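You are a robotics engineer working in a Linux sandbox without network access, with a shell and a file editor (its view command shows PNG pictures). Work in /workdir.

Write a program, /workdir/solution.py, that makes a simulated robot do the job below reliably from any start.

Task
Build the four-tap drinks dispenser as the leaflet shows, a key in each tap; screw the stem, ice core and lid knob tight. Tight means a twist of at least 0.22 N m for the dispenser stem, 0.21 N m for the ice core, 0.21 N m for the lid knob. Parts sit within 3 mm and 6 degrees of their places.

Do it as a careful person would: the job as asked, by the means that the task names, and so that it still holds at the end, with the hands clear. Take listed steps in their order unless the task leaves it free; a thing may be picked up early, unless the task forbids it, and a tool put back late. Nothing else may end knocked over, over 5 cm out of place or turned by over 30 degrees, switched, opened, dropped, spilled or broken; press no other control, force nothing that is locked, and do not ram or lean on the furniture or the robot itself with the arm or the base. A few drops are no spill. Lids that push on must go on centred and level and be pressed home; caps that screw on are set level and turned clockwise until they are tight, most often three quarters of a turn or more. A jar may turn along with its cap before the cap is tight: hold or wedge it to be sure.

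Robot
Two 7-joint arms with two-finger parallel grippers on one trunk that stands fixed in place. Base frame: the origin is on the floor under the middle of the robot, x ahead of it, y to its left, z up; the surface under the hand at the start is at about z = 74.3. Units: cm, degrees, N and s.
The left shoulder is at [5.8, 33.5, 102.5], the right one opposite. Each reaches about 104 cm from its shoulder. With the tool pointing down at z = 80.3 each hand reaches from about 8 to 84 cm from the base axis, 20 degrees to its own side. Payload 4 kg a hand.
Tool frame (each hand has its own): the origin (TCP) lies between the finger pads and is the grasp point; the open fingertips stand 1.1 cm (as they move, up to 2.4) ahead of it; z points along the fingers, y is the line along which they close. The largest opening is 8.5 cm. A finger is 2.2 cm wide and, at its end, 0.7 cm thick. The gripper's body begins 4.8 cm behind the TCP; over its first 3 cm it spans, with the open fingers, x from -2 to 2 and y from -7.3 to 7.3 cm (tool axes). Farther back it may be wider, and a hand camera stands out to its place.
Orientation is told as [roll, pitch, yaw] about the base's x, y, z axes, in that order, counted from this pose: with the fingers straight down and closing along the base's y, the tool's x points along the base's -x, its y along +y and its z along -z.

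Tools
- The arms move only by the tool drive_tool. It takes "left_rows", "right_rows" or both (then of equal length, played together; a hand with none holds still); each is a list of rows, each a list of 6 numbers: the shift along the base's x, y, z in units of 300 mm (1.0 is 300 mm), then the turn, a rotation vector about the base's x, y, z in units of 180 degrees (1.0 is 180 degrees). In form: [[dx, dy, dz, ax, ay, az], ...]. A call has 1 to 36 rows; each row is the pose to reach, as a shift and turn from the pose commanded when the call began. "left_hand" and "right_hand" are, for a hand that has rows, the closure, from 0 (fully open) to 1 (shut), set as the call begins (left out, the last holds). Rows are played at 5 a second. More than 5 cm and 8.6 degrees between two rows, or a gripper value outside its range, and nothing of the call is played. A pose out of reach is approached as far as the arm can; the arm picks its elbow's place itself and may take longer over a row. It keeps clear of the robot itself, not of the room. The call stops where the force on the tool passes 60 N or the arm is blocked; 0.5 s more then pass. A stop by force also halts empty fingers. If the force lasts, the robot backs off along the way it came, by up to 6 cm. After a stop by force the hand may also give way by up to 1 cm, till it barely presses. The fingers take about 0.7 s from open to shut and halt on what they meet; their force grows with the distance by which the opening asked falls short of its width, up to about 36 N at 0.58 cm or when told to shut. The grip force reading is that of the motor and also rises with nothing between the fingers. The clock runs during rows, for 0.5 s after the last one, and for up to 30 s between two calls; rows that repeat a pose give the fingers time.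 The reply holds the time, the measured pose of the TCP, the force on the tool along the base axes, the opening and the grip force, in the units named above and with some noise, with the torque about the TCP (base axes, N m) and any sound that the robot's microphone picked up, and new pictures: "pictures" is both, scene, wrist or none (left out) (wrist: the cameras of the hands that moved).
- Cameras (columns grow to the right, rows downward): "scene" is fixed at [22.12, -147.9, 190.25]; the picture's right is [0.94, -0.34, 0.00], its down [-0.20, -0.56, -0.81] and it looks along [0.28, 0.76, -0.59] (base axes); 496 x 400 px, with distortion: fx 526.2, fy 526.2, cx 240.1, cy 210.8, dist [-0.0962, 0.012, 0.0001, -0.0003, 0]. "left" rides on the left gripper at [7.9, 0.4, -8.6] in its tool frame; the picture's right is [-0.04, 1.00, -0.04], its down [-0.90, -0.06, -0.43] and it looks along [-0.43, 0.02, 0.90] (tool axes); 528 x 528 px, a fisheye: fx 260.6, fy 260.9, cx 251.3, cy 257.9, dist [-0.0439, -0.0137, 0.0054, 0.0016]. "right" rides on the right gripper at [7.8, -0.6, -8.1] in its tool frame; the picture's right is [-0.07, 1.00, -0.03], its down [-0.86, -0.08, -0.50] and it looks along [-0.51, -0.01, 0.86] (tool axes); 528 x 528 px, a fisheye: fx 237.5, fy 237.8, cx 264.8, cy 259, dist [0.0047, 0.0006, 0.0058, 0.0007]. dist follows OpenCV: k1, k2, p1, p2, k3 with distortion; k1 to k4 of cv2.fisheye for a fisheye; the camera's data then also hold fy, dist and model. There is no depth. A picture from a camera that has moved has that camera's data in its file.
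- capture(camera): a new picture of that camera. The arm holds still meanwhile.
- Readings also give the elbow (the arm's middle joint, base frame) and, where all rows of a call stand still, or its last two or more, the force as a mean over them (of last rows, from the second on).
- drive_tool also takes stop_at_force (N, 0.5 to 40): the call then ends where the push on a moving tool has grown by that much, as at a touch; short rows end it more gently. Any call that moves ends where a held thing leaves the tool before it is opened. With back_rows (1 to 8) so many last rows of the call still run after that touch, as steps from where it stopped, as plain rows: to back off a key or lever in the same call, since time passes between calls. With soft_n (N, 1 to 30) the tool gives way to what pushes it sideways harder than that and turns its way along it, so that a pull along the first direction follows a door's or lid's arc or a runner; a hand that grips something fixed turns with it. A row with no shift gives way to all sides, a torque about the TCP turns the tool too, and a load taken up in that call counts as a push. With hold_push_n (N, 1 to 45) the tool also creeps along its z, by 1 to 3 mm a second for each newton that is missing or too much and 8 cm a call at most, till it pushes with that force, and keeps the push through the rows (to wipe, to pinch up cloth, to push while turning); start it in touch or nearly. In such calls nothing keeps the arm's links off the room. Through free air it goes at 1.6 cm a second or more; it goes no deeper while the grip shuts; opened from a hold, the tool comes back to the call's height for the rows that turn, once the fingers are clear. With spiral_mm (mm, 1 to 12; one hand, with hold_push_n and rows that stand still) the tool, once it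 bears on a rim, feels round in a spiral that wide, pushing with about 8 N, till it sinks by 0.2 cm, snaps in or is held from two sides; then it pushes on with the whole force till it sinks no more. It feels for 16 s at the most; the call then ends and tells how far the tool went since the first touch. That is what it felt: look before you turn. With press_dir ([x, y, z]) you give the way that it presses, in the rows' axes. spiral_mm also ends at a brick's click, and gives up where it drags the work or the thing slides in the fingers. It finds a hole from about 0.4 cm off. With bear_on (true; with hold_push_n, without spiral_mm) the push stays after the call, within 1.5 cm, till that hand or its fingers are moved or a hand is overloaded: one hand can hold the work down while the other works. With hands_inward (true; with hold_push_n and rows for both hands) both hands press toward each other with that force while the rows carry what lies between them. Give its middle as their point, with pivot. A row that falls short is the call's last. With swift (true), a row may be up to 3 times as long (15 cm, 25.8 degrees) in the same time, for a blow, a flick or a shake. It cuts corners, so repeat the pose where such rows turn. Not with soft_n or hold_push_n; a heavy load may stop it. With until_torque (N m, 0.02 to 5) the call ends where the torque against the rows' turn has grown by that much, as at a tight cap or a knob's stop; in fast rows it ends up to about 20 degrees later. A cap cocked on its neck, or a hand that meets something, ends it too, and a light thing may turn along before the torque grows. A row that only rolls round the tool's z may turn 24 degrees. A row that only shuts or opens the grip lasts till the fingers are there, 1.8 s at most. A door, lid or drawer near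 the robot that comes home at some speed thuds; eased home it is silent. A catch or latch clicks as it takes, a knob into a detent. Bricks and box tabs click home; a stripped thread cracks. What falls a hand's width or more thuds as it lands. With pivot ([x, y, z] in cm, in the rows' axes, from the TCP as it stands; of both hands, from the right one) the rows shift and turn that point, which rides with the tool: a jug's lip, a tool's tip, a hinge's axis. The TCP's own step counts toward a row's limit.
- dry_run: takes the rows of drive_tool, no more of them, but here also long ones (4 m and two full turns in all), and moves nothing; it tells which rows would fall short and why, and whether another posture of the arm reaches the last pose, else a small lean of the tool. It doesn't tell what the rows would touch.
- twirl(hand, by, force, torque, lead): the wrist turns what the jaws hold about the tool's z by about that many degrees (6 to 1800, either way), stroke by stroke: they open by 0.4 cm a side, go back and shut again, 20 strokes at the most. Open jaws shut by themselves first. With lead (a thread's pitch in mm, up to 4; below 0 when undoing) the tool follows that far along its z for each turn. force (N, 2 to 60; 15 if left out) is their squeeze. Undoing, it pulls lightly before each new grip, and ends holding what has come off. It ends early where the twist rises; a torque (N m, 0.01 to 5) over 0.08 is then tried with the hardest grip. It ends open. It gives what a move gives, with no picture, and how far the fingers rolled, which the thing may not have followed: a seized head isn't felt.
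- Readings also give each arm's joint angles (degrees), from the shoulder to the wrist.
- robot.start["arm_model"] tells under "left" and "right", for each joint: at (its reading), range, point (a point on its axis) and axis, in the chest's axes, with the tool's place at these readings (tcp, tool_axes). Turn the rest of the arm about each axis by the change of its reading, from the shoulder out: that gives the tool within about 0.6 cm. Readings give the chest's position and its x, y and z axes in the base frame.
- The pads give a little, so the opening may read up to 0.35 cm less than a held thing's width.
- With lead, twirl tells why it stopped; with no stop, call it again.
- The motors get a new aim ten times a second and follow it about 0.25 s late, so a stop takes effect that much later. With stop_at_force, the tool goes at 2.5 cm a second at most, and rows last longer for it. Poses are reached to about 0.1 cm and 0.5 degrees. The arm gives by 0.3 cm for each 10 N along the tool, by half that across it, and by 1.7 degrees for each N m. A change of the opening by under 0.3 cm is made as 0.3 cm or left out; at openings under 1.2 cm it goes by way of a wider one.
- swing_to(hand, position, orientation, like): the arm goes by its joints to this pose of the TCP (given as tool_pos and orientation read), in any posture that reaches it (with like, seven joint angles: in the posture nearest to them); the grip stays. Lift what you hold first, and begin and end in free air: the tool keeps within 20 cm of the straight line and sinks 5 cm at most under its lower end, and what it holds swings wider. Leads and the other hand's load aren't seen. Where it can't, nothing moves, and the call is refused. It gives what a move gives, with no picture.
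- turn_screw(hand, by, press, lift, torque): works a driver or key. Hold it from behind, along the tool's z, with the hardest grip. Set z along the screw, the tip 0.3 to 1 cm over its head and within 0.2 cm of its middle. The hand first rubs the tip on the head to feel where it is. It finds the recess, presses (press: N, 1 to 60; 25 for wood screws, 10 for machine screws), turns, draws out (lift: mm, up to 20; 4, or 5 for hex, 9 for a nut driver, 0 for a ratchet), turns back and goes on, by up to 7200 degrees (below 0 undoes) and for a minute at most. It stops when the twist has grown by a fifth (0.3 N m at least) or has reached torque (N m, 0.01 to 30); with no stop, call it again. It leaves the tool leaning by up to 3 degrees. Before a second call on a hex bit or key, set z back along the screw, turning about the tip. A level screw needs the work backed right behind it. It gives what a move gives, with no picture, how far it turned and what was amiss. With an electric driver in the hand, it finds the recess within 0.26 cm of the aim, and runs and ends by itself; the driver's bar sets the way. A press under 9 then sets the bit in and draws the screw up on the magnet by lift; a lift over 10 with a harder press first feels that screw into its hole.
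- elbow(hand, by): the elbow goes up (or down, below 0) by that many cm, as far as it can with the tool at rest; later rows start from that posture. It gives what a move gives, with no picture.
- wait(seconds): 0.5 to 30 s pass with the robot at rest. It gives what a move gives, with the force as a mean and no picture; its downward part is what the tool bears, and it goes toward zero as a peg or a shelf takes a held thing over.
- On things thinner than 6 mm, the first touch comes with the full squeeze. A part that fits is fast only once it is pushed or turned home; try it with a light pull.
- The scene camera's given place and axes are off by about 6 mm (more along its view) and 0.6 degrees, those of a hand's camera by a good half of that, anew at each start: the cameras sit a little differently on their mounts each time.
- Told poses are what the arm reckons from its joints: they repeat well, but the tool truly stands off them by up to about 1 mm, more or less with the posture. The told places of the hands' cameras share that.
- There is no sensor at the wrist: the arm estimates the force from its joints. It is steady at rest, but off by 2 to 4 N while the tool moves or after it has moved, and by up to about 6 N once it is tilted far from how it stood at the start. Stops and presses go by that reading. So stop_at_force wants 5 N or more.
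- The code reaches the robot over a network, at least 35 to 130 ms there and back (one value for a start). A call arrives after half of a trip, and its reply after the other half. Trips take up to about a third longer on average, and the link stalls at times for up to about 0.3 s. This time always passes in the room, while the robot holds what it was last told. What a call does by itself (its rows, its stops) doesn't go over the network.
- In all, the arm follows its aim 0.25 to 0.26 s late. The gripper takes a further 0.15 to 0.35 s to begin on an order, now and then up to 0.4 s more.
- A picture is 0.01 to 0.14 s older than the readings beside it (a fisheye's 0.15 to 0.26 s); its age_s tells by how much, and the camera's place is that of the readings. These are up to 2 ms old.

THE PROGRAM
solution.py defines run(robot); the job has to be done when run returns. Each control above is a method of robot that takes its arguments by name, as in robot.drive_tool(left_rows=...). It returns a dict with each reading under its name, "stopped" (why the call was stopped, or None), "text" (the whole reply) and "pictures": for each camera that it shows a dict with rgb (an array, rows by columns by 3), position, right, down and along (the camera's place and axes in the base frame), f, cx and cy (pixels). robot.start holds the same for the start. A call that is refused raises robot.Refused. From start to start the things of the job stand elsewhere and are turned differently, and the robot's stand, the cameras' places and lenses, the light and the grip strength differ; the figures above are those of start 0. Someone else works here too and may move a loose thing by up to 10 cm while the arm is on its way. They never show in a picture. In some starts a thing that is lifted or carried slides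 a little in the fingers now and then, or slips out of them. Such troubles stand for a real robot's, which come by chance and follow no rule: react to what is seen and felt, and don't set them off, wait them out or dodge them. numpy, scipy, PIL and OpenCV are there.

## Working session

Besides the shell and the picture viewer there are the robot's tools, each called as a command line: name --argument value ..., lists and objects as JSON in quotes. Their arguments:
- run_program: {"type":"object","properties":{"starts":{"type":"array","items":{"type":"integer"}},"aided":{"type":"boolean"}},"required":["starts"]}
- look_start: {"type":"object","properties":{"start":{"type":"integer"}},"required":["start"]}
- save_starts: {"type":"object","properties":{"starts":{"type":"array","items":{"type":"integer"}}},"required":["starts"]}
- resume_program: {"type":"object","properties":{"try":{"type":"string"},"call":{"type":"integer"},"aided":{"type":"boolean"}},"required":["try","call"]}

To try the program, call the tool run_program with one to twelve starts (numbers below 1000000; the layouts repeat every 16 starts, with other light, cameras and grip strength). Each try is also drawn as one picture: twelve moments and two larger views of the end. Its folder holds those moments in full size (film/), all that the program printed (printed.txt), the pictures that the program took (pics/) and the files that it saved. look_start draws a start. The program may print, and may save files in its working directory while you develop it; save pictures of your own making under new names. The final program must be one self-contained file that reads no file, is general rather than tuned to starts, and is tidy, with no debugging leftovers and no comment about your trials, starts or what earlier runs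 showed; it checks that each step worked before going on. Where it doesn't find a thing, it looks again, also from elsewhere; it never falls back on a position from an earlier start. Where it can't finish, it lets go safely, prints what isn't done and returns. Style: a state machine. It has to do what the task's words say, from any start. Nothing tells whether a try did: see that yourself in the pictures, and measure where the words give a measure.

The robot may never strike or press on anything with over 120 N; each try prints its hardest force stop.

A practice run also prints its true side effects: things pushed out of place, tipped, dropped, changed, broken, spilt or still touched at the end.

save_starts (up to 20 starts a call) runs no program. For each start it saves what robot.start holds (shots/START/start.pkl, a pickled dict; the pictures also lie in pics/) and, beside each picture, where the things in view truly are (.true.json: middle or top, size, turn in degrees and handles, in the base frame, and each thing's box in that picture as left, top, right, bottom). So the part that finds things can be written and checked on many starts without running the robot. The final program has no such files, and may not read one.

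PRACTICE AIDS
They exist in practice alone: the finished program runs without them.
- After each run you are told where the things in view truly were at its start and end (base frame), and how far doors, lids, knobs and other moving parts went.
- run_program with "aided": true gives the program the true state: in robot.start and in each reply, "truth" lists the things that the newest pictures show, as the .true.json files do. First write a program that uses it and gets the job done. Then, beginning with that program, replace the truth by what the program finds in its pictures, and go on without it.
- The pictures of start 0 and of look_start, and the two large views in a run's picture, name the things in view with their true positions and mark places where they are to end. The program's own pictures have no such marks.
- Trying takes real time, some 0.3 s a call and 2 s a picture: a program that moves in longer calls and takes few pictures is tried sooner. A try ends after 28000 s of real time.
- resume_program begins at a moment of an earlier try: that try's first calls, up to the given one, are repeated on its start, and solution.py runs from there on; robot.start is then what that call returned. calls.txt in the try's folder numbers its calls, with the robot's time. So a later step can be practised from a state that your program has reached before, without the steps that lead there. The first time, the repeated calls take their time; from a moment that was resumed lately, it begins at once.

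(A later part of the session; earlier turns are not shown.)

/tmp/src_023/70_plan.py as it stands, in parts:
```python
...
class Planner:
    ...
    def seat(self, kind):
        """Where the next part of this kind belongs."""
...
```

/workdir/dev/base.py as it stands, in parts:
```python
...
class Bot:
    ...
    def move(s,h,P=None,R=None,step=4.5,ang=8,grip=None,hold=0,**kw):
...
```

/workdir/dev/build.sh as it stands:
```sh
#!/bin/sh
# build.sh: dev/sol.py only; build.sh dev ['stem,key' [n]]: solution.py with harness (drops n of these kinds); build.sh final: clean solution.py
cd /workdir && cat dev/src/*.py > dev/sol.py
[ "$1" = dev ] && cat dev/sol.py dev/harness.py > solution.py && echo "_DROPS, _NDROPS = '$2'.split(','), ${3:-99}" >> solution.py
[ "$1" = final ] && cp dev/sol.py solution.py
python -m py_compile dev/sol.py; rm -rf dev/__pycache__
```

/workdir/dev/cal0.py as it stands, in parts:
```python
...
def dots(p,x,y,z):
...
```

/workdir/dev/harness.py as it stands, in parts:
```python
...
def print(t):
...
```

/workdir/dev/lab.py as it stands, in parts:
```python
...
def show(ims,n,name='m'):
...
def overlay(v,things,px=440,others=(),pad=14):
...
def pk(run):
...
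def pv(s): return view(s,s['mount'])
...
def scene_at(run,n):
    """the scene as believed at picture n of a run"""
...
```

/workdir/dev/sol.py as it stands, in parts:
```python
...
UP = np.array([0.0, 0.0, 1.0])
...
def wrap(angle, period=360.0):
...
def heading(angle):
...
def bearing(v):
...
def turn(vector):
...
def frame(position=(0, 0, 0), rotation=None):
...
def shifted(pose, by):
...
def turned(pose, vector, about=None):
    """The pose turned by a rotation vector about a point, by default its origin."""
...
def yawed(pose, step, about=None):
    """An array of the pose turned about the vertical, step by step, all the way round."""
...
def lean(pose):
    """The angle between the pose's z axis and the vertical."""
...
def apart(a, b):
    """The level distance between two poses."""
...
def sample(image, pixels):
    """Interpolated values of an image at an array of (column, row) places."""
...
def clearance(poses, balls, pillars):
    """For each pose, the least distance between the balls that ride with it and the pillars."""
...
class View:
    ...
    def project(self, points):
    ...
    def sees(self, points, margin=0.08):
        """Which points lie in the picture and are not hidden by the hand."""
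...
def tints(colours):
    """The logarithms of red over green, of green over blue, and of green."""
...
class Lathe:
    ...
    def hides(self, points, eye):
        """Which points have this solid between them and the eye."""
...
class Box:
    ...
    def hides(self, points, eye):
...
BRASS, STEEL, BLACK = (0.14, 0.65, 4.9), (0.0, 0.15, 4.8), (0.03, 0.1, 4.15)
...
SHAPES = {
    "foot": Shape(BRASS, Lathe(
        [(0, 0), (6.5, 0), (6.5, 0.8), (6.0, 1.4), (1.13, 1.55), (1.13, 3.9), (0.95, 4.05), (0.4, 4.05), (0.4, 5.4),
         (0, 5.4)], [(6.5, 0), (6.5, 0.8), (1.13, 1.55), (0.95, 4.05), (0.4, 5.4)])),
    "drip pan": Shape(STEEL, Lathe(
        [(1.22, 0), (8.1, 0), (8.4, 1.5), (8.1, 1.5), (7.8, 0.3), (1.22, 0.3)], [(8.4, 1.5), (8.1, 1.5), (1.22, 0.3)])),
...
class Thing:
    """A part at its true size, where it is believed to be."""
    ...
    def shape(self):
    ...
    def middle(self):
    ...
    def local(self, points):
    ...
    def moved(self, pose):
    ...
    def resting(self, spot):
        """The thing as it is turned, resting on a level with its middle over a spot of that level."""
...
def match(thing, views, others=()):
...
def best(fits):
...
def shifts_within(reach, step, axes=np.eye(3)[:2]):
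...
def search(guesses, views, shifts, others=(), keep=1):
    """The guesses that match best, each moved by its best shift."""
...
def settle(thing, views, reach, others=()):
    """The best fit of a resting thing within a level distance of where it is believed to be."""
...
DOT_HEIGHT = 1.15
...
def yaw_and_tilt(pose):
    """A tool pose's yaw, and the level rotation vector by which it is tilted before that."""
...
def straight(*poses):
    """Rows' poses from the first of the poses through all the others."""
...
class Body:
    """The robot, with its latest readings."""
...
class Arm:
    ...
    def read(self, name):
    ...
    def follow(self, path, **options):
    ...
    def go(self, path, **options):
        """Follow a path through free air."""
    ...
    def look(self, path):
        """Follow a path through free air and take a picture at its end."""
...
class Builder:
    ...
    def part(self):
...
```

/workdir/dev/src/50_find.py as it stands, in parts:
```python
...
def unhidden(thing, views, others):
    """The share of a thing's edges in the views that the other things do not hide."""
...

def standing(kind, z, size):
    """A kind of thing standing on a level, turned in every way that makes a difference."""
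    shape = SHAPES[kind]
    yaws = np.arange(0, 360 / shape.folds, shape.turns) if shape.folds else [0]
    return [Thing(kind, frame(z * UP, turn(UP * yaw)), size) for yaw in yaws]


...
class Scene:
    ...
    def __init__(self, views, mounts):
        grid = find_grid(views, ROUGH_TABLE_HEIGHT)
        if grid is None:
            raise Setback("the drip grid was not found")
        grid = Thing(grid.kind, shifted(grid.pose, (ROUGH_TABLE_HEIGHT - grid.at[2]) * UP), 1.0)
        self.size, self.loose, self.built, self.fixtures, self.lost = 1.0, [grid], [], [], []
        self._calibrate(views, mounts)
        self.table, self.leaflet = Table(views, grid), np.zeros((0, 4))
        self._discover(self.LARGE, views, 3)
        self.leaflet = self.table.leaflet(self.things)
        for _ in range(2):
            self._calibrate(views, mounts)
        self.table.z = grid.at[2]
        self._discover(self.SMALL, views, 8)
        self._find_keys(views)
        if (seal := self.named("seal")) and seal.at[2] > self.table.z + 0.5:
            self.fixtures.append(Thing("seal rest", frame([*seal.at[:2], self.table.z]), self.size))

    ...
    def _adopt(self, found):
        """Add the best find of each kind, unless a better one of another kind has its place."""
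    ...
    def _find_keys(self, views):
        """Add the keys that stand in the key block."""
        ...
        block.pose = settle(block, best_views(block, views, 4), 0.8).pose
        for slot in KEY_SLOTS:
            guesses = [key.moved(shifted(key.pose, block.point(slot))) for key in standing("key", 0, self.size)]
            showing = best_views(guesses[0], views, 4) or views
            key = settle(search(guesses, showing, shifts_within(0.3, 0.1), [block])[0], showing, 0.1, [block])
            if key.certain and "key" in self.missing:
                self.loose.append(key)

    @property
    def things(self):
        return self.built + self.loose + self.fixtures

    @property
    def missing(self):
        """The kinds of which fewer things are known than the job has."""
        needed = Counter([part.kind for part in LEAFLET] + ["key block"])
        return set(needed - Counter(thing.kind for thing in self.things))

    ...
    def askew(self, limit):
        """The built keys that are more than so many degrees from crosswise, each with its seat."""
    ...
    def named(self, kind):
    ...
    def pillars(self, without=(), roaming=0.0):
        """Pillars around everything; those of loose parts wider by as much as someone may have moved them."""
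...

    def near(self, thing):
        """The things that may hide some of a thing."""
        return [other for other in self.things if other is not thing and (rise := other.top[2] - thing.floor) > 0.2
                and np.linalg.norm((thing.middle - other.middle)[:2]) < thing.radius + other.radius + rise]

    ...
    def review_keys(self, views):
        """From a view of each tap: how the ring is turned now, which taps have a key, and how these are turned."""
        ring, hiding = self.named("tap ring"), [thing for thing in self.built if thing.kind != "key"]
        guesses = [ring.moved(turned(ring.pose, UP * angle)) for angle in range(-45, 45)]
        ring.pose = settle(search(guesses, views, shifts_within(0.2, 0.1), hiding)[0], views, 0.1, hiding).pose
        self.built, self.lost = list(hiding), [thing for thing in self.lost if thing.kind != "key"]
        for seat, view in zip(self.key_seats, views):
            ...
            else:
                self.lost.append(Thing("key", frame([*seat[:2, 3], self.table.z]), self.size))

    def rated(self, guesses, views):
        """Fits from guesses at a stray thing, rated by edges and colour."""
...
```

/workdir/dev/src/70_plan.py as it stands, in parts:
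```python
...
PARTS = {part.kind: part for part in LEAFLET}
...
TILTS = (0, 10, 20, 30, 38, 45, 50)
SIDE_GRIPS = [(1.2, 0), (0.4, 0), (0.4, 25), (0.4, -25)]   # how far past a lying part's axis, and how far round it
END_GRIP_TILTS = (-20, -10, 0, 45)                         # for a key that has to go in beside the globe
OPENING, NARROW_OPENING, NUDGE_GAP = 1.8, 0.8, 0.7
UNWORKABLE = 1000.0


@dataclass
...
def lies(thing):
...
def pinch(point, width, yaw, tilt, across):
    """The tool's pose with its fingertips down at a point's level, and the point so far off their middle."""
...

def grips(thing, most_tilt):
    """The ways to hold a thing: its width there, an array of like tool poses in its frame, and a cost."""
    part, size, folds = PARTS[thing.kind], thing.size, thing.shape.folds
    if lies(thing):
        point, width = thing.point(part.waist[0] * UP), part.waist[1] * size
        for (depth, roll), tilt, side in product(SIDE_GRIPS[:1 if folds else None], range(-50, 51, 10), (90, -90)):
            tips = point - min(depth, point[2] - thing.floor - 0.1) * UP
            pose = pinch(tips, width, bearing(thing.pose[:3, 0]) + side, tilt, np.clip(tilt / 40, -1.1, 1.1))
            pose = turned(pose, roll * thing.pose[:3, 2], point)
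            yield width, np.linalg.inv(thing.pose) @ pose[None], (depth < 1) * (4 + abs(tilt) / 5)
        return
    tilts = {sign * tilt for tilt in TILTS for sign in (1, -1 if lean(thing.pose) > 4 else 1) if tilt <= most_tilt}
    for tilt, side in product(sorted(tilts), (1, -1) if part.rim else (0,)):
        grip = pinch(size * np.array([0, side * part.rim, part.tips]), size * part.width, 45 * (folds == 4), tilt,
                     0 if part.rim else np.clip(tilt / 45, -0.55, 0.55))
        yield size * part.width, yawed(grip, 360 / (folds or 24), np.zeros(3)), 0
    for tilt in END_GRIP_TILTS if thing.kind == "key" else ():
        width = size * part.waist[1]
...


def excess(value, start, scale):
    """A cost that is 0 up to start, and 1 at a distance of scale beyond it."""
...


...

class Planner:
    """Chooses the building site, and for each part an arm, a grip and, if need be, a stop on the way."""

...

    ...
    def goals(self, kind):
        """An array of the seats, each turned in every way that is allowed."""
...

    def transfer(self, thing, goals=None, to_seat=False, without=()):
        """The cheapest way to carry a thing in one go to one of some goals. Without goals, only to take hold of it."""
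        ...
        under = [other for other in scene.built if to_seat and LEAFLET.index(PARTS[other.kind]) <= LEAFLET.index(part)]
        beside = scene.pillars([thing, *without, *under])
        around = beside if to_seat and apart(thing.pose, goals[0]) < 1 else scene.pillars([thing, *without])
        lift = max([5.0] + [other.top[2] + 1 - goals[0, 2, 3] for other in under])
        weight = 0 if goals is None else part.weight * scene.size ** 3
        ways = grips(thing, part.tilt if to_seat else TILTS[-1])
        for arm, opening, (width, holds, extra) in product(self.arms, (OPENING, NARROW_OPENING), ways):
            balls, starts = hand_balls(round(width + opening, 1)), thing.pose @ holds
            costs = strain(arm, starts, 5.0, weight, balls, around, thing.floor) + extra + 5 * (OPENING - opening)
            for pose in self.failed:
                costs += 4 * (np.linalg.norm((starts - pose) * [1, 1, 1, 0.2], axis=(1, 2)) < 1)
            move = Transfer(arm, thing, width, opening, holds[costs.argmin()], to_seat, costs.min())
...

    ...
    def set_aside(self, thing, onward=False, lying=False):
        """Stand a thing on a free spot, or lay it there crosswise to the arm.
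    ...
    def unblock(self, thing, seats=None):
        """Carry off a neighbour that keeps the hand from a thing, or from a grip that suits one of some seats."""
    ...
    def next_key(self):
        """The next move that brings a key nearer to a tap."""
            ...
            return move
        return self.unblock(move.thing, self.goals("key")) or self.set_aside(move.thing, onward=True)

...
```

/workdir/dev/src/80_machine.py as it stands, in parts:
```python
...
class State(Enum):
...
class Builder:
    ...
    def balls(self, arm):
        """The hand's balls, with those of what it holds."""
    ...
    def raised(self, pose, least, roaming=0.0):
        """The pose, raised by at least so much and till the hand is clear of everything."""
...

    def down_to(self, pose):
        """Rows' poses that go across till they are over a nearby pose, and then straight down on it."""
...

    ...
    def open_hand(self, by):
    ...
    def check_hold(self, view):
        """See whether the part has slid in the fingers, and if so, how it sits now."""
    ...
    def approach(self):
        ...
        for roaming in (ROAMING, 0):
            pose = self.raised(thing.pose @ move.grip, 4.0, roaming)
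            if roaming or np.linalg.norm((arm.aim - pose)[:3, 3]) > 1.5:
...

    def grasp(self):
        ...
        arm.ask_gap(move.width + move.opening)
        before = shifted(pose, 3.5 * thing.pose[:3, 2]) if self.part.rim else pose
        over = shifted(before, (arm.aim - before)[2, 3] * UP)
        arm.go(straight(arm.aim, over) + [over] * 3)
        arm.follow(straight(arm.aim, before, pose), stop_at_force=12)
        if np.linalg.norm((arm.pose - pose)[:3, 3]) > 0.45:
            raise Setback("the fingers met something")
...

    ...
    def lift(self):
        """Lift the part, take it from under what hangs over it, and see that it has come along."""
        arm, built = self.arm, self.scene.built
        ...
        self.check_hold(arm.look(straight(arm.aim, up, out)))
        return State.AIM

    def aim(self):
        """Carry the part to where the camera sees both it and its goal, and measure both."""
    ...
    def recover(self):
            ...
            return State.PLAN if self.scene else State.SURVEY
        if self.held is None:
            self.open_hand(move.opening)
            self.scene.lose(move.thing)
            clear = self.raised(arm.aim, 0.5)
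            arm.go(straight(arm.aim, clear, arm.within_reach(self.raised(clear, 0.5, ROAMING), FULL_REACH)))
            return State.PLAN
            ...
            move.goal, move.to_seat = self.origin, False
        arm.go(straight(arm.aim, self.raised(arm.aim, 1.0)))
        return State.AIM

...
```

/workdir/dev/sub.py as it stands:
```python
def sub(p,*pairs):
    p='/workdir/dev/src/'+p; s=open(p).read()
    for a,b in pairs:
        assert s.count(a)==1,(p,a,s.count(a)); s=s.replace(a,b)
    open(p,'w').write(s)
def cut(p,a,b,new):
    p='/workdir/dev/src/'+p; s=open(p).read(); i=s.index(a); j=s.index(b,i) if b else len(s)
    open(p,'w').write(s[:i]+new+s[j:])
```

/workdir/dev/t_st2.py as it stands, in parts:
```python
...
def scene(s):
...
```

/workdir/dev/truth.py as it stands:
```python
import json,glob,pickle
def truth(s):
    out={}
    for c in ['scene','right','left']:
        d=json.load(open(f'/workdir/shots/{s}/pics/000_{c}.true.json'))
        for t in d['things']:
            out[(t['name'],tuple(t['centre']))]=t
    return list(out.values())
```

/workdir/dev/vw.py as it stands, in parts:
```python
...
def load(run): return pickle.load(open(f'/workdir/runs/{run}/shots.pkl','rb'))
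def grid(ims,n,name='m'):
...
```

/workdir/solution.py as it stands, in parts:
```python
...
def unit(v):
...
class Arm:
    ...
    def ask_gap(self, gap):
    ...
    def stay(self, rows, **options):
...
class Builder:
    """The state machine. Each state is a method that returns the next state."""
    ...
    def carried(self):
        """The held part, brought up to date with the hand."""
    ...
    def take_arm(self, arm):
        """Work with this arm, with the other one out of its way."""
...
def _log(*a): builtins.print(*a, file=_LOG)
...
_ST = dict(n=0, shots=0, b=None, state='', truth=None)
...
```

```bash
cd /workdir/dev && cp -r src /workdir/dev/src_048 && python - <<'E'
from sub import *
sub('50_find.py',('''    def near(self, thing):''','''    def roof(self, thing):
        """The built parts that hang over a thing, if it lies in or right beside the drip pan."""
        return [other for other in self.built
                if other.floor > thing.middle[2] + 1 and apart(other.pose, thing.pose) < 9 + thing.radius]

    def near(self, thing):'''))
sub('70_plan.py',('''range(-50, 51, 10), (90, -90)):''','''range(-60, 61, 10), (90, -90)):'''),
('''(depth < 1) * (4 + abs(tilt) / 5)
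        return
''','''(depth < 1) * (4 + abs(tilt) / 5)
        for tilt, side in product(range(-60, 61, 10), (0, 180) if thing.kind == "key" and ENDS else ()):
            length, tips = thing.shape.height * size, np.r_[thing.middle[:2], thing.floor + 0.1]
            pose = pinch(tips, length, bearing(thing.pose[:3, 0]) + side, tilt, np.clip(tilt / 40, -1.1, 1.1))
            yield length, np.linalg.inv(thing.pose) @ pose[None], 10
        return
'''),
('''UNWORKABLE = 1000.0
''','''UNWORKABLE = 1000.0
ENDS=1
'''),
('''class Planner:''','''def stooping(poses, balls, roof):
    """What it costs the hand to stand at each of the poses under some things, and to draw back from there."""
    flip = frame(rotation=turn([180, 0, 0]))
    hanging = np.vstack([thing.moved(flip @ thing.pose).pillars() for thing in roof])
    room = np.minimum(*[clearance(flip @ poses @ frame(-back * UP), balls, hanging) for back in (0, BACK_OFF)])
    return excess(room, 1.6, -0.5) + UNWORKABLE * (room < 0.3)


class Planner:'''),
('''OPENING, NARROW_OPENING, NUDGE_GAP = 1.8, 0.8, 0.7
''','''OPENING, NARROW_OPENING, NUDGE_GAP = 1.8, 0.8, 0.7
BACK_OFF = 3.5
'''),
('''        beside = scene.pillars([thing, *without, *under])
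        around = beside if to_seat and apart(thing.pose, goals[0]) < 1 else scene.pillars([thing, *without])
''','''        beside, roof = scene.pillars([thing, *without, *under]), scene.roof(thing)
        around = beside if to_seat and apart(thing.pose, goals[0]) < 1 else scene.pillars([thing, *without, *roof])
'''),
('''            for pose in self.failed:
''','''            if roof and costs.min() < UNWORKABLE:
                costs += stooping(starts, balls, roof)
            for pose in self.failed:
'''))
E
./build.sh; cat > t_kg4.py <<'E'
from lab import *
import time
C=pickle.load(open('kg.pkl','rb')); rng=np.random.default_rng(0); arms=Body(FakeRobot).arms
for run,(n,pose) in C.items():
    S=scene_at(run,n); S.loose=[t for t in S.loose if t.kind!='key']; pl=Planner(S,arms); pl.site=S.built[0].at
    k=Thing('key',pose,S.size); S.loose.append(k); t=time.process_time(); m=pl.next_key()
    print(run, m and (m.arm.side,round(m.cost,1),round(m.width,2),round(float(np.linalg.norm(yaw_and_tilt(k.pose@m.grip)[1]))),'lean',round(lean(m.goal))),'cpu',round(time.process_time()-t)); S.loose.remove(k)
    R={0:[],1:[]}
    for i in range(25):
        r,b,y=rng.uniform(3.5,6.8),rng.uniform(0,360),rng.uniform(0,360)
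        k=Thing('key',frame(rotation=turn(UP*y)@turn([104,0,0])),S.size).resting(S.built[0].at+r*heading(b)+3*S.size*UP)
        for e in R: sol.ENDS=e; R[e].append(pl.transfer(k).cost)
    print('  ',[(np.mean(np.array(v)<1000),np.mean(np.array(v)<40)) for v in R.values()])
E
python t_kg4.py
```

```text
Traceback (most recent call last):
  File "/workdir/dev/t_kg4.py", line 6, in <module>
    k=Thing('key',pose,S.size); S.loose.append(k); t=time.process_time(); m=pl.next_key()
                                                                            ~~~~~~~~~~~^^
  File "/workdir/dev/sol.py", line 1684, in next_key
    moves = self.key_moves()
  File "/workdir/dev/sol.py", line 1566, in key_moves
    return min(sharings, key=lambda sharing: sum(move.cost for move in sharing))
ValueError: min() iterable argument is empty
```

```bash
cd /workdir/dev && cat >> lab.py <<'E'
def thrown_scene(run,n):
    S=scene_at(run,n); T=[t for s in pk(run)[n:n+3] for t in s['truth'] if t['name']=='tap key']
    S.loose=[t for t in S.loose if t.kind!='key']; S.built=[t for t in S.built if t.kind!='key' or any(np.linalg.norm(x['centre']-t.middle)<1.5 for x in T)]
    return S
E
sed -i "s/S=scene_at(run,n); S.loose=\[t for t in S.loose if t.kind!='key'\]/S=thrown_scene(run,n)/" t_kg4.py; python t_kg4.py
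```

```text
027_start23 None cpu 0
   [(np.float64(0.4), np.float64(0.4)), (np.float64(0.64), np.float64(0.64))]
042_start40 ('left', np.float64(7.0), np.float64(2.51), 60, 'lean', 104) cpu 5
   [(np.float64(0.52), np.float64(0.52)), (np.float64(0.8), np.float64(0.8))]
044_start34 ('right', np.float64(13.8), np.float64(3.48), 60, 'lean', 104) cpu 4
   [(np.float64(0.4), np.float64(0.4)), (np.float64(0.64), np.float64(0.64))]
048_start65 ('right', np.float64(9.8), np.float64(2.54), 60, 'lean', 104) cpu 5
   [(np.float64(0.44), np.float64(0.44)), (np.float64(0.76), np.float64(0.76))]
```

```bash
cd /workdir/dev && python - <<'E'
from sub import *
cut('70_plan.py','''    if lies(thing):
        point, width''','''    tilts = {sign''','''    if lies(thing):
        yield from lying_grips(thing)
        return
''')
sub('70_plan.py',('''def grips(thing, most_tilt):''','''def lying_grips(thing):
    """The ways to hold a lying thing by its waist, and a key also from end to end."""
    (along, width), crosswise = PARTS[thing.kind].waist, bearing(thing.pose[:3, 0])
    ways = [(along, width, depth, roll, 90) for depth, roll in SIDE_GRIPS]
    if thing.kind == "key":
        ways = [(*span, 1.2, 0, yaw + skew) for skew in SKEWS
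                for *span, yaw in ((along, width, 90), (thing.shape.height / 2, thing.shape.height, 0))]
    for (along, width, depth, roll, yaw), tilt, side in product(ways, range(-60, 61, 10), (0, 180)):
        point, width = thing.point(along * UP), width * thing.size
        tips = point - min(depth, point[2] - thing.floor - 0.1) * UP
        pose = pinch(tips, width, crosswise + yaw + side, tilt, np.clip(tilt / 40, -1.1, 1.1))
        pose = turned(pose, roll * thing.pose[:3, 2], point)
        yield width, np.linalg.inv(thing.pose) @ pose[None], (depth < 1) * (4 + abs(tilt) / 5) + 10 * (yaw < 45) + abs(wrap(yaw, 90))


def grips(thing, most_tilt):'''),('ENDS=1','SKEWS=(0,)'))
E
./build.sh; cat > t_kg4.py <<'E'
from lab import *
import time
C=pickle.load(open('kg.pkl','rb')); rng=np.random.default_rng(0); arms=Body(FakeRobot).arms
for run,(n,pose) in C.items():
    S=thrown_scene(run,n); pl=Planner(S,arms); pl.site=S.built[0].at
    R={(0,):[],(0,-15,15):[],(0,-15,15,-30,30):[]}; K=[]
    for i in range(30):
        r,b,y=rng.uniform(3.5,6.8),i*12,rng.uniform(0,360)
        k=Thing('key',frame(rotation=turn(UP*y)@turn([104,0,0])),S.size).resting(S.built[0].at+r*heading(b)+3*S.size*UP)
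        if i==0: k=Thing('key',pose,S.size)
        for e in R: sol.SKEWS=e; R[e].append(pl.transfer(k).cost)
    print(run,pl.site,*[''.join('.' if c<1000 else 'X' for c in v) for v in R.values()])
E
python t_kg4.py
```

```text
027_start23 [ 57.81 -60.86  74.74] XXX.....................XXXXXX XX.......................XXXXX XX........................XXXX
042_start40 [57.    2.11 73.13] .X.XX...........X.....X.X..X.. .X.XX...........X............. .X.X..........................
044_start34 [ 66.01 -27.08  74.  ] .XXXX..X.......X....X.....XX.. .XX.X..........X.............. .XX.X.........................
048_start65 [ 61.04 -13.08  74.26] .XXX......X....X.X.........XX. .X.X...........X...........XX. .X.X.......................XX.
```

```bash
cd /workdir/dev && diff -r src_048 src | head -120
```

```text
diff -r src_048/50_find.py src/50_find.py
272a273,277
>     def roof(self, thing):
>         """The built parts that hang over a thing, if it lies in or right beside the drip pan."""
>         return [other for other in self.built
>                 if other.floor > thing.middle[2] + 1 and apart(other.pose, thing.pose) < 9 + thing.radius]
> 
diff -r src_048/70_plan.py src/70_plan.py
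49a50
> BACK_OFF = 3.5
50a52
> SKEWS=(0,)
84a87,101
> def lying_grips(thing):
>     """The ways to hold a lying thing by its waist, and a key also from end to end."""
>     (along, width), crosswise = PARTS[thing.kind].waist, bearing(thing.pose[:3, 0])
>     ways = [(along, width, depth, roll, 90) for depth, roll in SIDE_GRIPS]
>     if thing.kind == "key":
>         ways = [(*span, 1.2, 0, yaw + skew) for skew in SKEWS
>                 for *span, yaw in ((along, width, 90), (thing.shape.height / 2, thing.shape.height, 0))]
>     for (along, width, depth, roll, yaw), tilt, side in product(ways, range(-60, 61, 10), (0, 180)):
>         point, width = thing.point(along * UP), width * thing.size
>         tips = point - min(depth, point[2] - thing.floor - 0.1) * UP
>         pose = pinch(tips, width, crosswise + yaw + side, tilt, np.clip(tilt / 40, -1.1, 1.1))
>         pose = turned(pose, roll * thing.pose[:3, 2], point)
>         yield width, np.linalg.inv(thing.pose) @ pose[None], (depth < 1) * (4 + abs(tilt) / 5) + 10 * (yaw < 45) + abs(wrap(yaw, 90))
> 
> 
89,94c106
<         point, width = thing.point(part.waist[0] * UP), part.waist[1] * size
<         for (depth, roll), tilt, side in product(SIDE_GRIPS[:1 if folds else None], range(-50, 51, 10), (90, -90)):
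<             tips = point - min(depth, point[2] - thing.floor - 0.1) * UP
<             pose = pinch(tips, width, bearing(thing.pose[:3, 0]) + side, tilt, np.clip(tilt / 40, -1.1, 1.1))
<             pose = turned(pose, roll * thing.pose[:3, 2], point)
<             yield width, np.linalg.inv(thing.pose) @ pose[None], (depth < 1) * (4 + abs(tilt) / 5)
---
>         yield from lying_grips(thing)
129a142,149
> def stooping(poses, balls, roof):
>     """What it costs the hand to stand at each of the poses under some things, and to draw back from there."""
>     flip = frame(rotation=turn([180, 0, 0]))
>     hanging = np.vstack([thing.moved(flip @ thing.pose).pillars() for thing in roof])
>     room = np.minimum(*[clearance(flip @ poses @ frame(-back * UP), balls, hanging) for back in (0, BACK_OFF)])
>     return excess(room, 1.6, -0.5) + UNWORKABLE * (room < 0.3)
> 
> 
157,158c177,178
<         beside = scene.pillars([thing, *without, *under])
<         around = beside if to_seat and apart(thing.pose, goals[0]) < 1 else scene.pillars([thing, *without])
---
>         beside, roof = scene.pillars([thing, *without, *under]), scene.roof(thing)
>         around = beside if to_seat and apart(thing.pose, goals[0]) < 1 else scene.pillars([thing, *without, *roof])
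164a185,186
>             if roof and costs.min() < UNWORKABLE:
>                 costs += stooping(starts, balls, roof)
```

```bash
cd /workdir/dev && python - <<'E'
from sub import *
old=open('src_048/70_plan.py').read()
g=old[old.index('def grips(thing, most_tilt):'):old.index('def excess(')]
cut('70_plan.py','def lying_grips(thing):','def excess(',g+'''def low_grips(key):
    """The ways to fish a lying key from under the taps: by its blade or from end to end, and also askew."""
    spans = [(*PARTS["key"].waist, 90), (key.shape.height / 2, key.shape.height, 0)]
    for (along, width, yaw), skew, tilt, side in product(spans, range(-30, 31, 15), LOW_TILTS, (0, 180)):
        tips, width = np.r_[key.point(along * UP)[:2], key.floor + 0.1], width * key.size
        pose = pinch(tips, width, bearing(key.pose[:3, 0]) + yaw + skew + side, tilt, np.clip(tilt / 40, -1.1, 1.1))
        yield width, np.linalg.inv(key.pose) @ pose[None], (90 - yaw) / 20 + abs(skew) / 3


''')
sub('70_plan.py',('SKEWS=(0,)\n',''),
('''OPENING, NARROW_OPENING, NUDGE_GAP = 1.8, 0.8, 0.7
BACK_OFF = 3.5
''','''LOW_TILTS = (-60, -50, -40, -30, 40, 50, 60)               # for a key that lies under the taps
BACK_OFF = 3.5                                             # how far the hand first draws back from under them
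OPENING, NARROW_OPENING, NUDGE_GAP = 1.8, 0.8, 0.7
'''),
('''        ways = grips(thing, part.tilt if to_seat else TILTS[-1])
''','''        ways = low_grips(thing) if self.under_taps(thing) else grips(thing, part.tilt if to_seat else TILTS[-1])
'''),
('''    def transfer(self, thing''','''    def under_taps(self, thing):
        """Whether it is a key that lies under the taps."""
        return thing.kind == "key" and lies(thing) and bool(self.scene.roof(thing))

    def transfer(self, thing'''),
('''        return self.unblock(move.thing, self.goals("key")) or''','''        if self.under_taps(move.thing):
            return self.set_aside(move.thing, lying=True) or self.unblock(move.thing)
        return self.unblock(move.thing, self.goals("key")) or'''))
sub('50_find.py',('''        return [other for other in self.built
                if other.floor > thing.middle[2] + 1 and apart(other.pose, thing.pose) < 9 + thing.radius]
''','''        return [other for other in self.built if thing.middle[2] < min(other.floor - 1, self.table.z + 8)
                and apart(other.pose, thing.pose) < 9 + thing.radius]
'''),
('''def standing(kind, z, size):''','''def key_on(grid, views, others):
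    """A key that lies on the drip grid, known by its brass shank on the black; None if there is none."""
    spots = grid.point(shifts_within(7.8, 0.15) + 2.0 * UP)
    solids, shown, brass = [(other, solid) for other in others for solid in other.shape.solids], [], []
    for view in views:
        hidden = np.any([solid.hides(other.local(spots), other.local(view.eye)) for other, solid in solids], axis=0)
        shown.append(view.sees(spots) & (cKDTree(spots[hidden]).query(spots)[0] > 0.5))
        yellow = tints(sample(view.smooth, view.project(spots)))[:, 1]
        brass.append(shown[-1] & (yellow > np.median(yellow[shown[-1]]) + 0.3))
    share = np.sum(brass, axis=0) / (np.sum(shown, axis=0) + 0.3)
    votes = np.array([share[near].sum() for near in cKDTree(spots).query_ball_point(spots, 0.9)]) * 0.15 ** 2
    key_on.votes = votes.max()
    if votes.max() < 0.5:
        return None
    views = [view for view, seen in zip(views, shown) if seen[votes.argmax()]] or views
    keys = [Thing("key", pose, grid.size) for pose in yawed(frame(rotation=turn([SHAPES["key"].leans[0], 0, 0])), 10)]
    spot = np.r_[spots[votes.argmax(), :2], grid.point(DOT_HEIGHT * UP)[2]]
    guesses = [key.resting(spot + 0.7 * key.pose[:3, 2] * [1, 1, 0]) for key in keys]
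    key_on.all = [settle(key, views, 0.1, others) for key in search(guesses, views, shifts_within(0.7, 0.1), others, 6)]
    return best(key_on.all)


def standing(kind, z, size):'''))
E
grep -n "^DOT_HEIGHT" src/*; grep -n "def tints" -A4 src/*; ./build.sh; cat > t_kg5.py <<'E'
from lab import *
import time
C=pickle.load(open('kg.pkl','rb')); ims=[]
for run,(n,pose) in C.items():
    S=thrown_scene(run,n); P=pk(run); g=S.named('drip grid'); K=Thing('key',pose,S.size); near=[t for t in S.built if t.floor>g.floor+1]
    for a,b in [(n,n+3)]+([(89,93),(93,97)] if run[:3]=='048' else []):
        V=[pv(s) for s in P[a:b]]; t=time.process_time(); k=key_on(g,V,near)
        print(run,a,round(key_on.votes,2),k and [(float(round(k.match,2)),(k.middle-K.middle).round(1).tolist()[:2],round(wrap(bearing(k.pose[:3,2])-bearing(pose[:3,2])))) for k in key_on.all],round(time.process_time()-t,1))
        if k: ims.append(overlay(max(V,key=lambda v:unhidden(k,[v],near)+match(k,[v],near)),[k],260,near,pad=25))
show(ims,6)
for run,a in (('048_start67',87),('048_start67',111),('048_start69',89),('048_start72',84),('048_start72',107),('048_start76',90)):
    S=scene_at(run,a); P=pk(run); g=S.named('drip grid'); key_on(g,[pv(s) for s in P[a:a+4]],[t for t in S.built if t.floor>g.floor+1]); print('none',round(key_on.votes,2))
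E
python t_kg5.py
```

```text
src/45_calibrate.py:4:DOT_HEIGHT = 1.15
src/20_camera.py:82:def tints(colours):
src/20_camera.py-83-    """The logarithms of red over green, of green over blue, and of green."""
src/20_camera.py-84-    return np.log(colours + 8) @ np.array([[1, 0, 0], [-1, 1, 1], [0, -1, 0]])
src/20_camera.py-85-
src/20_camera.py-86-
027_start23 113 1.82 [(0.31, [-0.0, 0.4], 6), (0.28, [-0.2, 0.3], -6), (0.24, [0.4, 0.5], 11), (0.22, [-0.5, 2.1], 173), (0.24, [0.1, 0.4], -9), (0.22, [0.3, 0.6], 24)] 1.5
042_start40 91 0.8 [(0.41, [-0.0, -0.1], 7), (0.34, [-0.0, -0.0], -3), (0.32, [-1.8, -0.6], -154), (0.4, [-0.0, -0.2], 7), (0.25, [-1.9, -0.3], -144), (0.28, [-0.2, -0.4], -12)] 1.3
044_start34 93 1.54 [(0.46, [-0.2, 0.0], 7), (0.42, [-0.1, -0.1], 15), (0.48, [0.0, 0.0], 4), (0.32, [-0.3, -0.2], -15), (0.24, [-1.2, 0.8], -173), (0.28, [-1.4, 0.6], -164)] 1.7
048_start65 97 1.67 [(0.43, [-1.1, 1.0], 176), (0.37, [-0.0, 0.1], -5), (0.34, [-1.1, 1.0], -177), (0.35, [-1.2, 0.9], 173), (0.36, [0.2, 0.2], 2), (0.29, [0.2, 0.1], -15)] 1.3
048_start65 89 0.0 None 1.2
048_start65 93 1.52 [(0.47, [0.0, 0.1], -5), (0.46, [0.0, -0.1], 4), (0.39, [0.0, -0.2], 7), (0.27, [0.2, 0.3], -16), (0.25, [-1.2, 0.8], -176), (0.24, [-1.3, 0.2], -156)] 2.0
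none 0.0
none 0.0
none 0.0
none 0.0
none 0.0
none 0.0
```

View /workdir/pics/m.png

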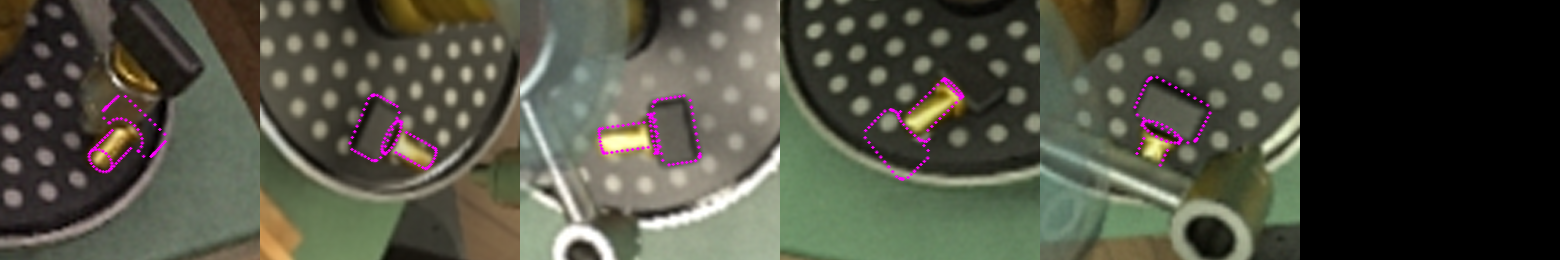

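```bash
cd /workdir/dev && python - <<'E'
from lab import *
P=pk('048_start65')
for n in (88,89,92,93,97): print(n,[(t['centre'],t['tilt']) for t in P[n]['truth'] if t['name']=='tap key' and t['tilt']>10])
show([cv2.resize(pv(s).rgb[40:400],(396,270)) for s in P[89:93]],4)
E
```

```text
88 [([55.4, -13.3, 78.1], 103)]
89 [([55.4, -13.3, 78.1], 103)]
92 [([55.4, -13.3, 78.1], 103)]
93 [([55.4, -13.3, 78.1], 103)]
97 [([55.4, -13.3, 78.1], 103)]
```

View /workdir/pics/m.png

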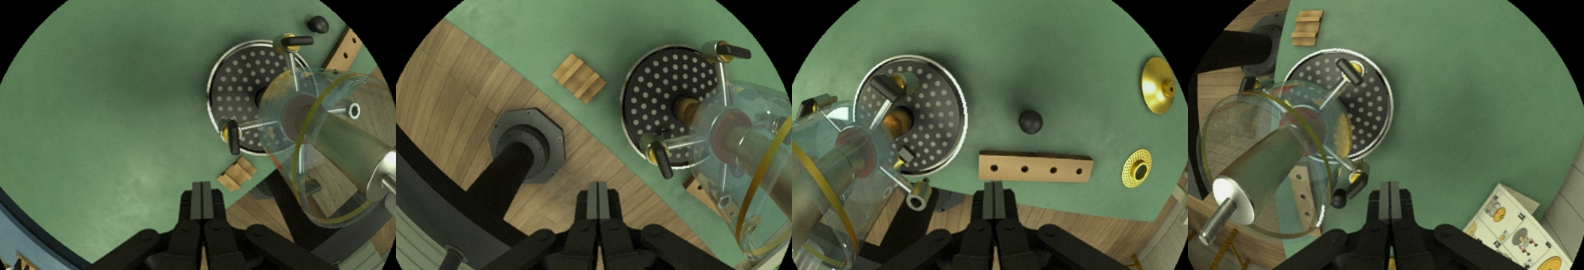

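```bash
cd /workdir/dev && python - <<'E'
from sub import *
cut('50_find.py','def key_on(grid','def standing(kind','''def brass_on(grid, views, others):
    """The spot of the drip grid on which something of brass lies, if any, and the views that show that spot."""
    spots, shown, brass = grid.point(shifts_within(7.8, 0.15) + 2.0 * UP), [], []
    for view in views:
        hidden = [solid.hides(other.local(spots), other.local(view.eye)) for other in others for solid in other.shape.solids]
        shown.append(view.sees(spots) & (cKDTree(spots[np.any(hidden, axis=0)]).query(spots)[0] > 0.5))
        yellow = tints(sample(view.smooth, view.project(spots)))[:, 1]
        brass.append(shown[-1] & (yellow > np.median(np.r_[yellow[shown[-1]], BLACK[1]]) + 0.3))
    share = np.sum(brass, axis=0) / (np.sum(shown, axis=0) + 0.3)
    areas = np.array([share[near].sum() * 0.15 ** 2 for near in cKDTree(spots).query_ball_point(spots, 0.9)])
    n = areas.argmax()
    return spots[n], [view for view, seen in zip(views, shown) if seen[n] and areas[n] > 0.4]


def key_on(grid, views, others):
    """A key that lies on the drip grid, if any: its shank shows on the black, and its blade covers the dots."""
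    spot, views = brass_on(grid, views, others)
    if not views:
        return None
    spot[2] = grid.point(DOT_HEIGHT * UP)[2]
    guesses = [Thing("key", pose, grid.size).resting(spot + pose[:3, 2] * [0.7, 0.7, 0])
               for pose in yawed(frame(rotation=turn([SHAPES["key"].leans[0], 0, 0])), 10)]
    keys = [settle(key, views, 0.1, others) for key in search(guesses, views, shifts_within(0.7, 0.1), others, 8)]
    face = shifts_within(1, 0.2, np.array([[1.0, 0, 0], [0, 0, 0.5]])) + [0, 0.3, 2.9]
    for key in keys:
        key.match -= min(tints(sample(view.smooth, view.project(key.point(face))))[:, 2].std() for view in views)
    key_on.all=keys
    return best(keys)


''')
sub('50_find.py',('''                self.lost.append(Thing("key", frame([*seat[:2, 3], self.table.z]), self.size))
''','''                self.lost.append(Thing("key", frame([*seat[:2, 3], self.table.z]), self.size))
        self._find_key_on_grid(views)
'''),
('''            self._find_keys(views)
        self._adopt(''','''            self._find_keys(views)
        self._find_key_on_grid(views)
        self._adopt('''),
('''    @property
    def things(self):''','''    def _find_key_on_grid(self, views):
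        """Add a key that has fallen from its tap onto the drip grid."""
        grid = self.named("drip grid")
        if "key" in self.missing and self.named("tap ring") in self.built:
            above = [thing for thing in self.near(grid) if thing.floor > grid.floor]
            self.loose += filter(None, [key_on(grid, views, above)])

    @property
    def things(self):'''))
sub('80_machine.py',('''    def down_to(self, pose):''','''    def way_out(self, pose):
        """Poses that lead from this one, at the part, to where nothing built hangs over the hand or what it holds."""
        roof = [thing.pillars() for thing in self.scene.roof(self.move.thing)]
        way, step = [pose], -BACK_OFF * pose[:3, 2]
        while roof and clearance(way[-1][None], self.balls(self.arm), np.vstack(roof))[0] < 0.15:
            way.append(shifted(way[-1], step))
            step = 1.5 * heading(bearing(way[-1][:3, 3] - self.scene.built[0].at))
        return way

    def down_to(self, pose):'''),
('''pose = self.raised(thing.pose @ move.grip, 4.0, roaming)''','''pose = self.raised(self.way_out(thing.pose @ move.grip)[-1], 4.0, roaming)'''),
('''        before = shifted(pose, 3.5 * thing.pose[:3, 2]) if self.part.rim else pose
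        over = shifted(before, (arm.aim - before)[2, 3] * UP)
        arm.go(straight(arm.aim, over) + [over] * 3)
        arm.follow(straight(arm.aim, before, pose), stop_at_force=12)
''','''        way = [shifted(pose, 3.5 * thing.pose[:3, 2]), pose] if self.part.rim else self.way_out(pose)[::-1]
        over = shifted(way[0], (arm.aim - way[0])[2, 3] * UP)
        arm.go(straight(arm.aim, over) + [over] * 3)
        arm.follow(straight(arm.aim, *way), stop_at_force=12)
'''),
('''            clear = self.raised(arm.aim, 0.5)
            arm.go(straight(arm.aim, clear, arm''','''            clear = self.raised(way[-1], 0.5)
            arm.go(straight(*way, clear, arm'''),
('''        if self.held is None:
            self.open_hand(move.opening)
''','''        way = self.way_out(arm.aim)
        if self.held is None:
            self.open_hand(move.opening)
'''),
('''arm.go(straight(arm.aim, self.raised(arm.aim, 1.0)))''','''arm.go(straight(*way, self.raised(way[-1], 1.0)))'''))
cut('80_machine.py','''        """Lift the part, take it from under''','''        return State.AIM

    def aim''','''        """Take the part from under what hangs over it, lift it, and see that it has come along."""
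        way = self.way_out(self.arm.aim)
        self.check_hold(self.arm.look(straight(*way, shifted(way[-1], 3.5 * UP))))
''')
E
./build.sh; sed -i 's/round(key_on.votes,2),k and/k and/; /^for run,a in/,$d' t_kg5.py; python t_kg5.py | cut -c1-250; cat resume.py
```

```text
027_start23 113 [(-0.02, [-0.0, 0.4], 6), (-0.11, [-0.2, 0.3], -6), (0.08, [0.4, 0.5], 11), (-0.1, [-0.5, 2.1], 173), (-0.09, [0.1, 0.4], -9), (0.11, [0.3, 0.6], 24), (-0.08, [-0.8, 2.1], -177), (-0.03, [-0.1, 2.3], 161)] 1.7
042_start40 91 [(0.22, [-0.0, -0.1], 7), (0.14, [-0.0, -0.0], -3), (0.02, [-1.8, -0.6], -154), (0.21, [-0.0, -0.2], 7), (-0.03, [-1.9, -0.3], -144), (0.13, [-0.2, -0.4], -12), (0.14, [-0.4, 0.2], 29), (-0.01, [-1.9, -0.6], -163)] 1.3
044_start34 93 [(0.39, [-0.2, 0.0], 7), (0.34, [-0.1, -0.1], 15), (0.4, [0.0, 0.0], 4), (0.29, [-0.3, -0.2], -15), (0.18, [-1.2, 0.8], -173), (0.2, [-1.4, 0.6], -164), (0.17, [-1.0, 1.1], 178), (0.14, [-1.3, 0.6], -154)] 1.8
048_start65 97 [(0.11, [-1.1, 1.0], 176), (0.32, [-0.0, 0.1], -5), (0.06, [-1.1, 1.0], -177), (0.04, [-1.2, 0.9], 173), (0.29, [0.2, 0.2], 2), (0.23, [0.2, 0.1], -15), (-0.05, [-1.1, 0.8], 154), (-0.11, [-1.4, 0.3], -168)] 1.4
048_start65 89 None 1.1
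048_start65 93 [(0.41, [0.0, 0.1], -5), (0.4, [0.0, -0.1], 4), (0.31, [0.0, -0.2], 7), (0.18, [0.2, 0.3], -16), (0.01, [-1.2, 0.8], -176), (0.09, [-1.3, 0.2], -156), (0.06, [-1.2, 0.8], -174), (0.06, [-0.2, -1.1], -75)] 2.1
"""resume.py run n [state] [drops]: solution.py that goes on from picture n of a run; prints the call to resume from"""
from lab import *
import base64,zlib,subprocess
run=sys.argv[1].replace('_','_start'); n=int(sys.argv[2]); P=pk(run); s=P[n]; S=scene_at(run,n)
mounts={x['side']:x['mount'].tolist() for x in P}
things=[(k,p.tolist(),'b' if m and s['state']=='check' else w) for k,p,w,m in s['things']]
D=dict(things=things,size=float(s['size']),z=float(s['z']),margins=S.table.margins.round(1).tolist(),leaflet=S.leaflet.tolist(),mounts=mounts,side=s['side'])
subprocess.run(['./build.sh','dev']+sys.argv[4:])
open('/workdir/solution.py','a').write(f'''
import base64,zlib
def run(robot):
    D=pickle.loads(zlib.decompress(base64.b64decode({base64.b64encode(zlib.compress(pickle.dumps(D)))!r})))
    robot.start.setdefault('arm_model',{{s:{{'point':[0,[5.8,y,0]]}} for s,y in(('left',33.5),('right',-33.5))}})
    _ST['rng']=np.random.default_rng({np.random.randint(999)}); _ST['drops']=list(_DROPS)
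    b=Builder(robot); S=b.scene=Scene.__new__(Scene); S.size=D['size']; S.lost=[]; S.leaflet=np.array(D['leaflet'])
    S.loose,S.built,S.fixtures=([Thing(k,np.array(p),S.size) for k,p,w in D['things'] if w==c] for c in 'lbf')
    S.table=Table.__new__(Table); S.table.z=D['z']; S.table.margins=np.array(D['margins'],np.float32)
    for a in b.body.arms:
        a.mount[:]=D['mounts'][a.side]; a.ask_gap(a.gap)
        if a.side==D['side']: b.arm=a
    b.planner=Planner(S,b.body.arms); b.survey=lambda:State.{(sys.argv[3:] or ['PLAN'])[0]}
    b.run()
''')
print('resume from call',s['call'],s['state'],s['kind']); print(subprocess.run(f"grep -E '^ *{s['call']}\\b' /workdir/runs/{run}/calls.txt | cut -c1-150; grep -E ' c{s['call']} ' /workdir/runs/{run}/log.txt | cut -c1-60",shell=True,capture_output=True,text=True).stdout)
```

```bash
cd /workdir/dev && sed -i '/key_on.all=keys/d' src/50_find.py && cat > throws.py <<'E'

_plan, _aim = Builder.plan, Builder.aim
_TH = dict(n=0, on=False)
def plan(self):
    if self.step.kind == 'strainer' and not self.shaken:
        if _TH['n'] >= _THROWS: return State.FINISH if _QUIT else _plan(self)
        _TH['n'] += 1; S = self.scene; keys = [k for k in S.built if k.kind == 'key']; self.tries.clear()
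        for i in _ST['rng'].permutation(4):
            key = keys[i]; m = self.planner.transfer(key, key.pose[None], True)
            if m.works:
                S.built.remove(key); S.loose.append(key); self.take_arm(m.arm); self.move = m; _TH['on'] = True
                return State.APPROACH
        return State.PLAN
    _TH['on'] = False
    return _plan(self)
def aim(self):
    if not _TH['on']: return _aim(self)
    _TH['on'] = False; rng, arm, c = _ST['rng'], self.arm, self.scene.built[0].at
    a = turned(arm.aim, -UP * np.sign(arm.roll) * rng.uniform(22, 40), c); b = shifted(a, -4 * UP)
    arm.follow(straight(arm.aim, a, b), stop_at_force=8); arm.follow([shifted(arm.aim, unit((c - self.carried().at) * [1, 1, 0]) * d) for d in (.2, .4, .6)], stop_at_force=5)
    self.held = None; arm.ask_gap(self.move.width + 0.9)
    try: arm.stay(8, pictures='scene')
    except Slipped: pass
    T = [t for t in self.body.robot.capture(camera='scene').get('truth') or [] if t['name'] == 'tap key' and t['centre'][2] < c[2] + 9]
    _log('DROP key', [(round(float(np.linalg.norm((t['centre'] - c)[:2])), 1), round(bearing(t['centre'] - c)), round(float(t['centre'][2] - c[2]), 1), t['tilt']) for t in T])
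    self.scene.loose.remove(self.move.thing); arm.go(straight(arm.aim, b, self.raised(b, 4))); self.shaken, self.nudged, self.move = True, 0, None
    return State.INSPECT
Builder.plan, Builder.aim = plan, aim
E
python resume.py 048_65 88 INSPECT && cat throws.py >> ../solution.py && echo "_THROWS, _QUIT = 2, True" >> ../solution.py
```

```text
resume from call 243 check ice core
243 686.8 s drive_tool
   c243 t686.8 r 4  [61.04 -12.85 101.89] [0.1 0.0 14.1] F[-
```

resume_program --try "048_start65" --call 243 --aided true

```text
start 65: the program ran to its end; ended at 1313 s after 179 calls; force stops 0; side effects: none; picture: runs/050_start65/film.png
truly, at the start (base frame, cm): dispenser foot middle [67.6, -15.4, 77.2], turned -114.0 degrees; drip pan middle [80.2, 8.4, 75.1], turned -107.0 degrees; drip grid middle [77.3, -29.6, 75.5], turned -92.0 degrees; tap ring middle [63.2, 21.5, 76.2], turned -39.0 degrees; tap key middle [55.8, -26.4, 76.6], turned -33.0 degrees; tap key middle [56.5, -30.8, 76.6], turned -75.0 degrees; tap key middle [57.3, -35.2, 76.6], turned -147.0 degrees; tap key middle [58.1, -39.6, 76.6], turned 35.0 degrees; rubber seal middle [53.6, -0.9, 75.7], turned -86.0 degrees; glass globe middle [88.5, 25.6, 78.6], turned -67.0 degrees; strainer ring middle [60.9, -54.1, 75.1], turned -74.0 degrees; dispenser lid middle [77.5, -51.6, 76.3], turned -92.0 degrees; dispenser stem middle [64.3, 4.9, 80.3], turned -93.0 degrees; ice core middle [67.2, -41.3, 80.5], turned -65.0 degrees; lid knob middle [63.6, -29.5, 75.9], turned -88.0 degrees; key block middle [56.9, -33.0, 75.2], turned -80.0 degrees
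truly, at the end (base frame, cm): drip pan middle [61.0, -12.9, 76.7], turned -123.0 degrees; drip grid middle [61.0, -12.7, 77.4], turned -75.0 degrees; tap ring middle [61.0, -12.8, 86.2], turned -33.0 degrees; tap key middle [55.6, -16.3, 79.2], turned -78.0 degrees; tap key middle [64.9, -6.8, 88.2], turned -32.0 degrees; tap key middle [66.9, -16.6, 88.2], turned -124.0 degrees; tap key middle [55.1, -8.9, 88.2], turned 57.0 degrees; rubber seal middle [61.1, -12.7, 88.3], turned -118.0 degrees; glass globe middle [61.0, -12.8, 92.8], turned -113.0 degrees; strainer ring middle [60.9, -54.1, 75.1], turned -74.0 degrees; dispenser lid middle [77.5, -51.6, 76.3], turned -92.0 degrees; dispenser stem middle [61.0, -12.8, 84.6], turned 42.0 degrees; ice core middle [61.0, -12.8, 95.3], turned 67.0 degrees; lid knob middle [63.6, -29.5, 75.9], turned -88.0 degrees
Not done: key, strainer, lid, knob
```

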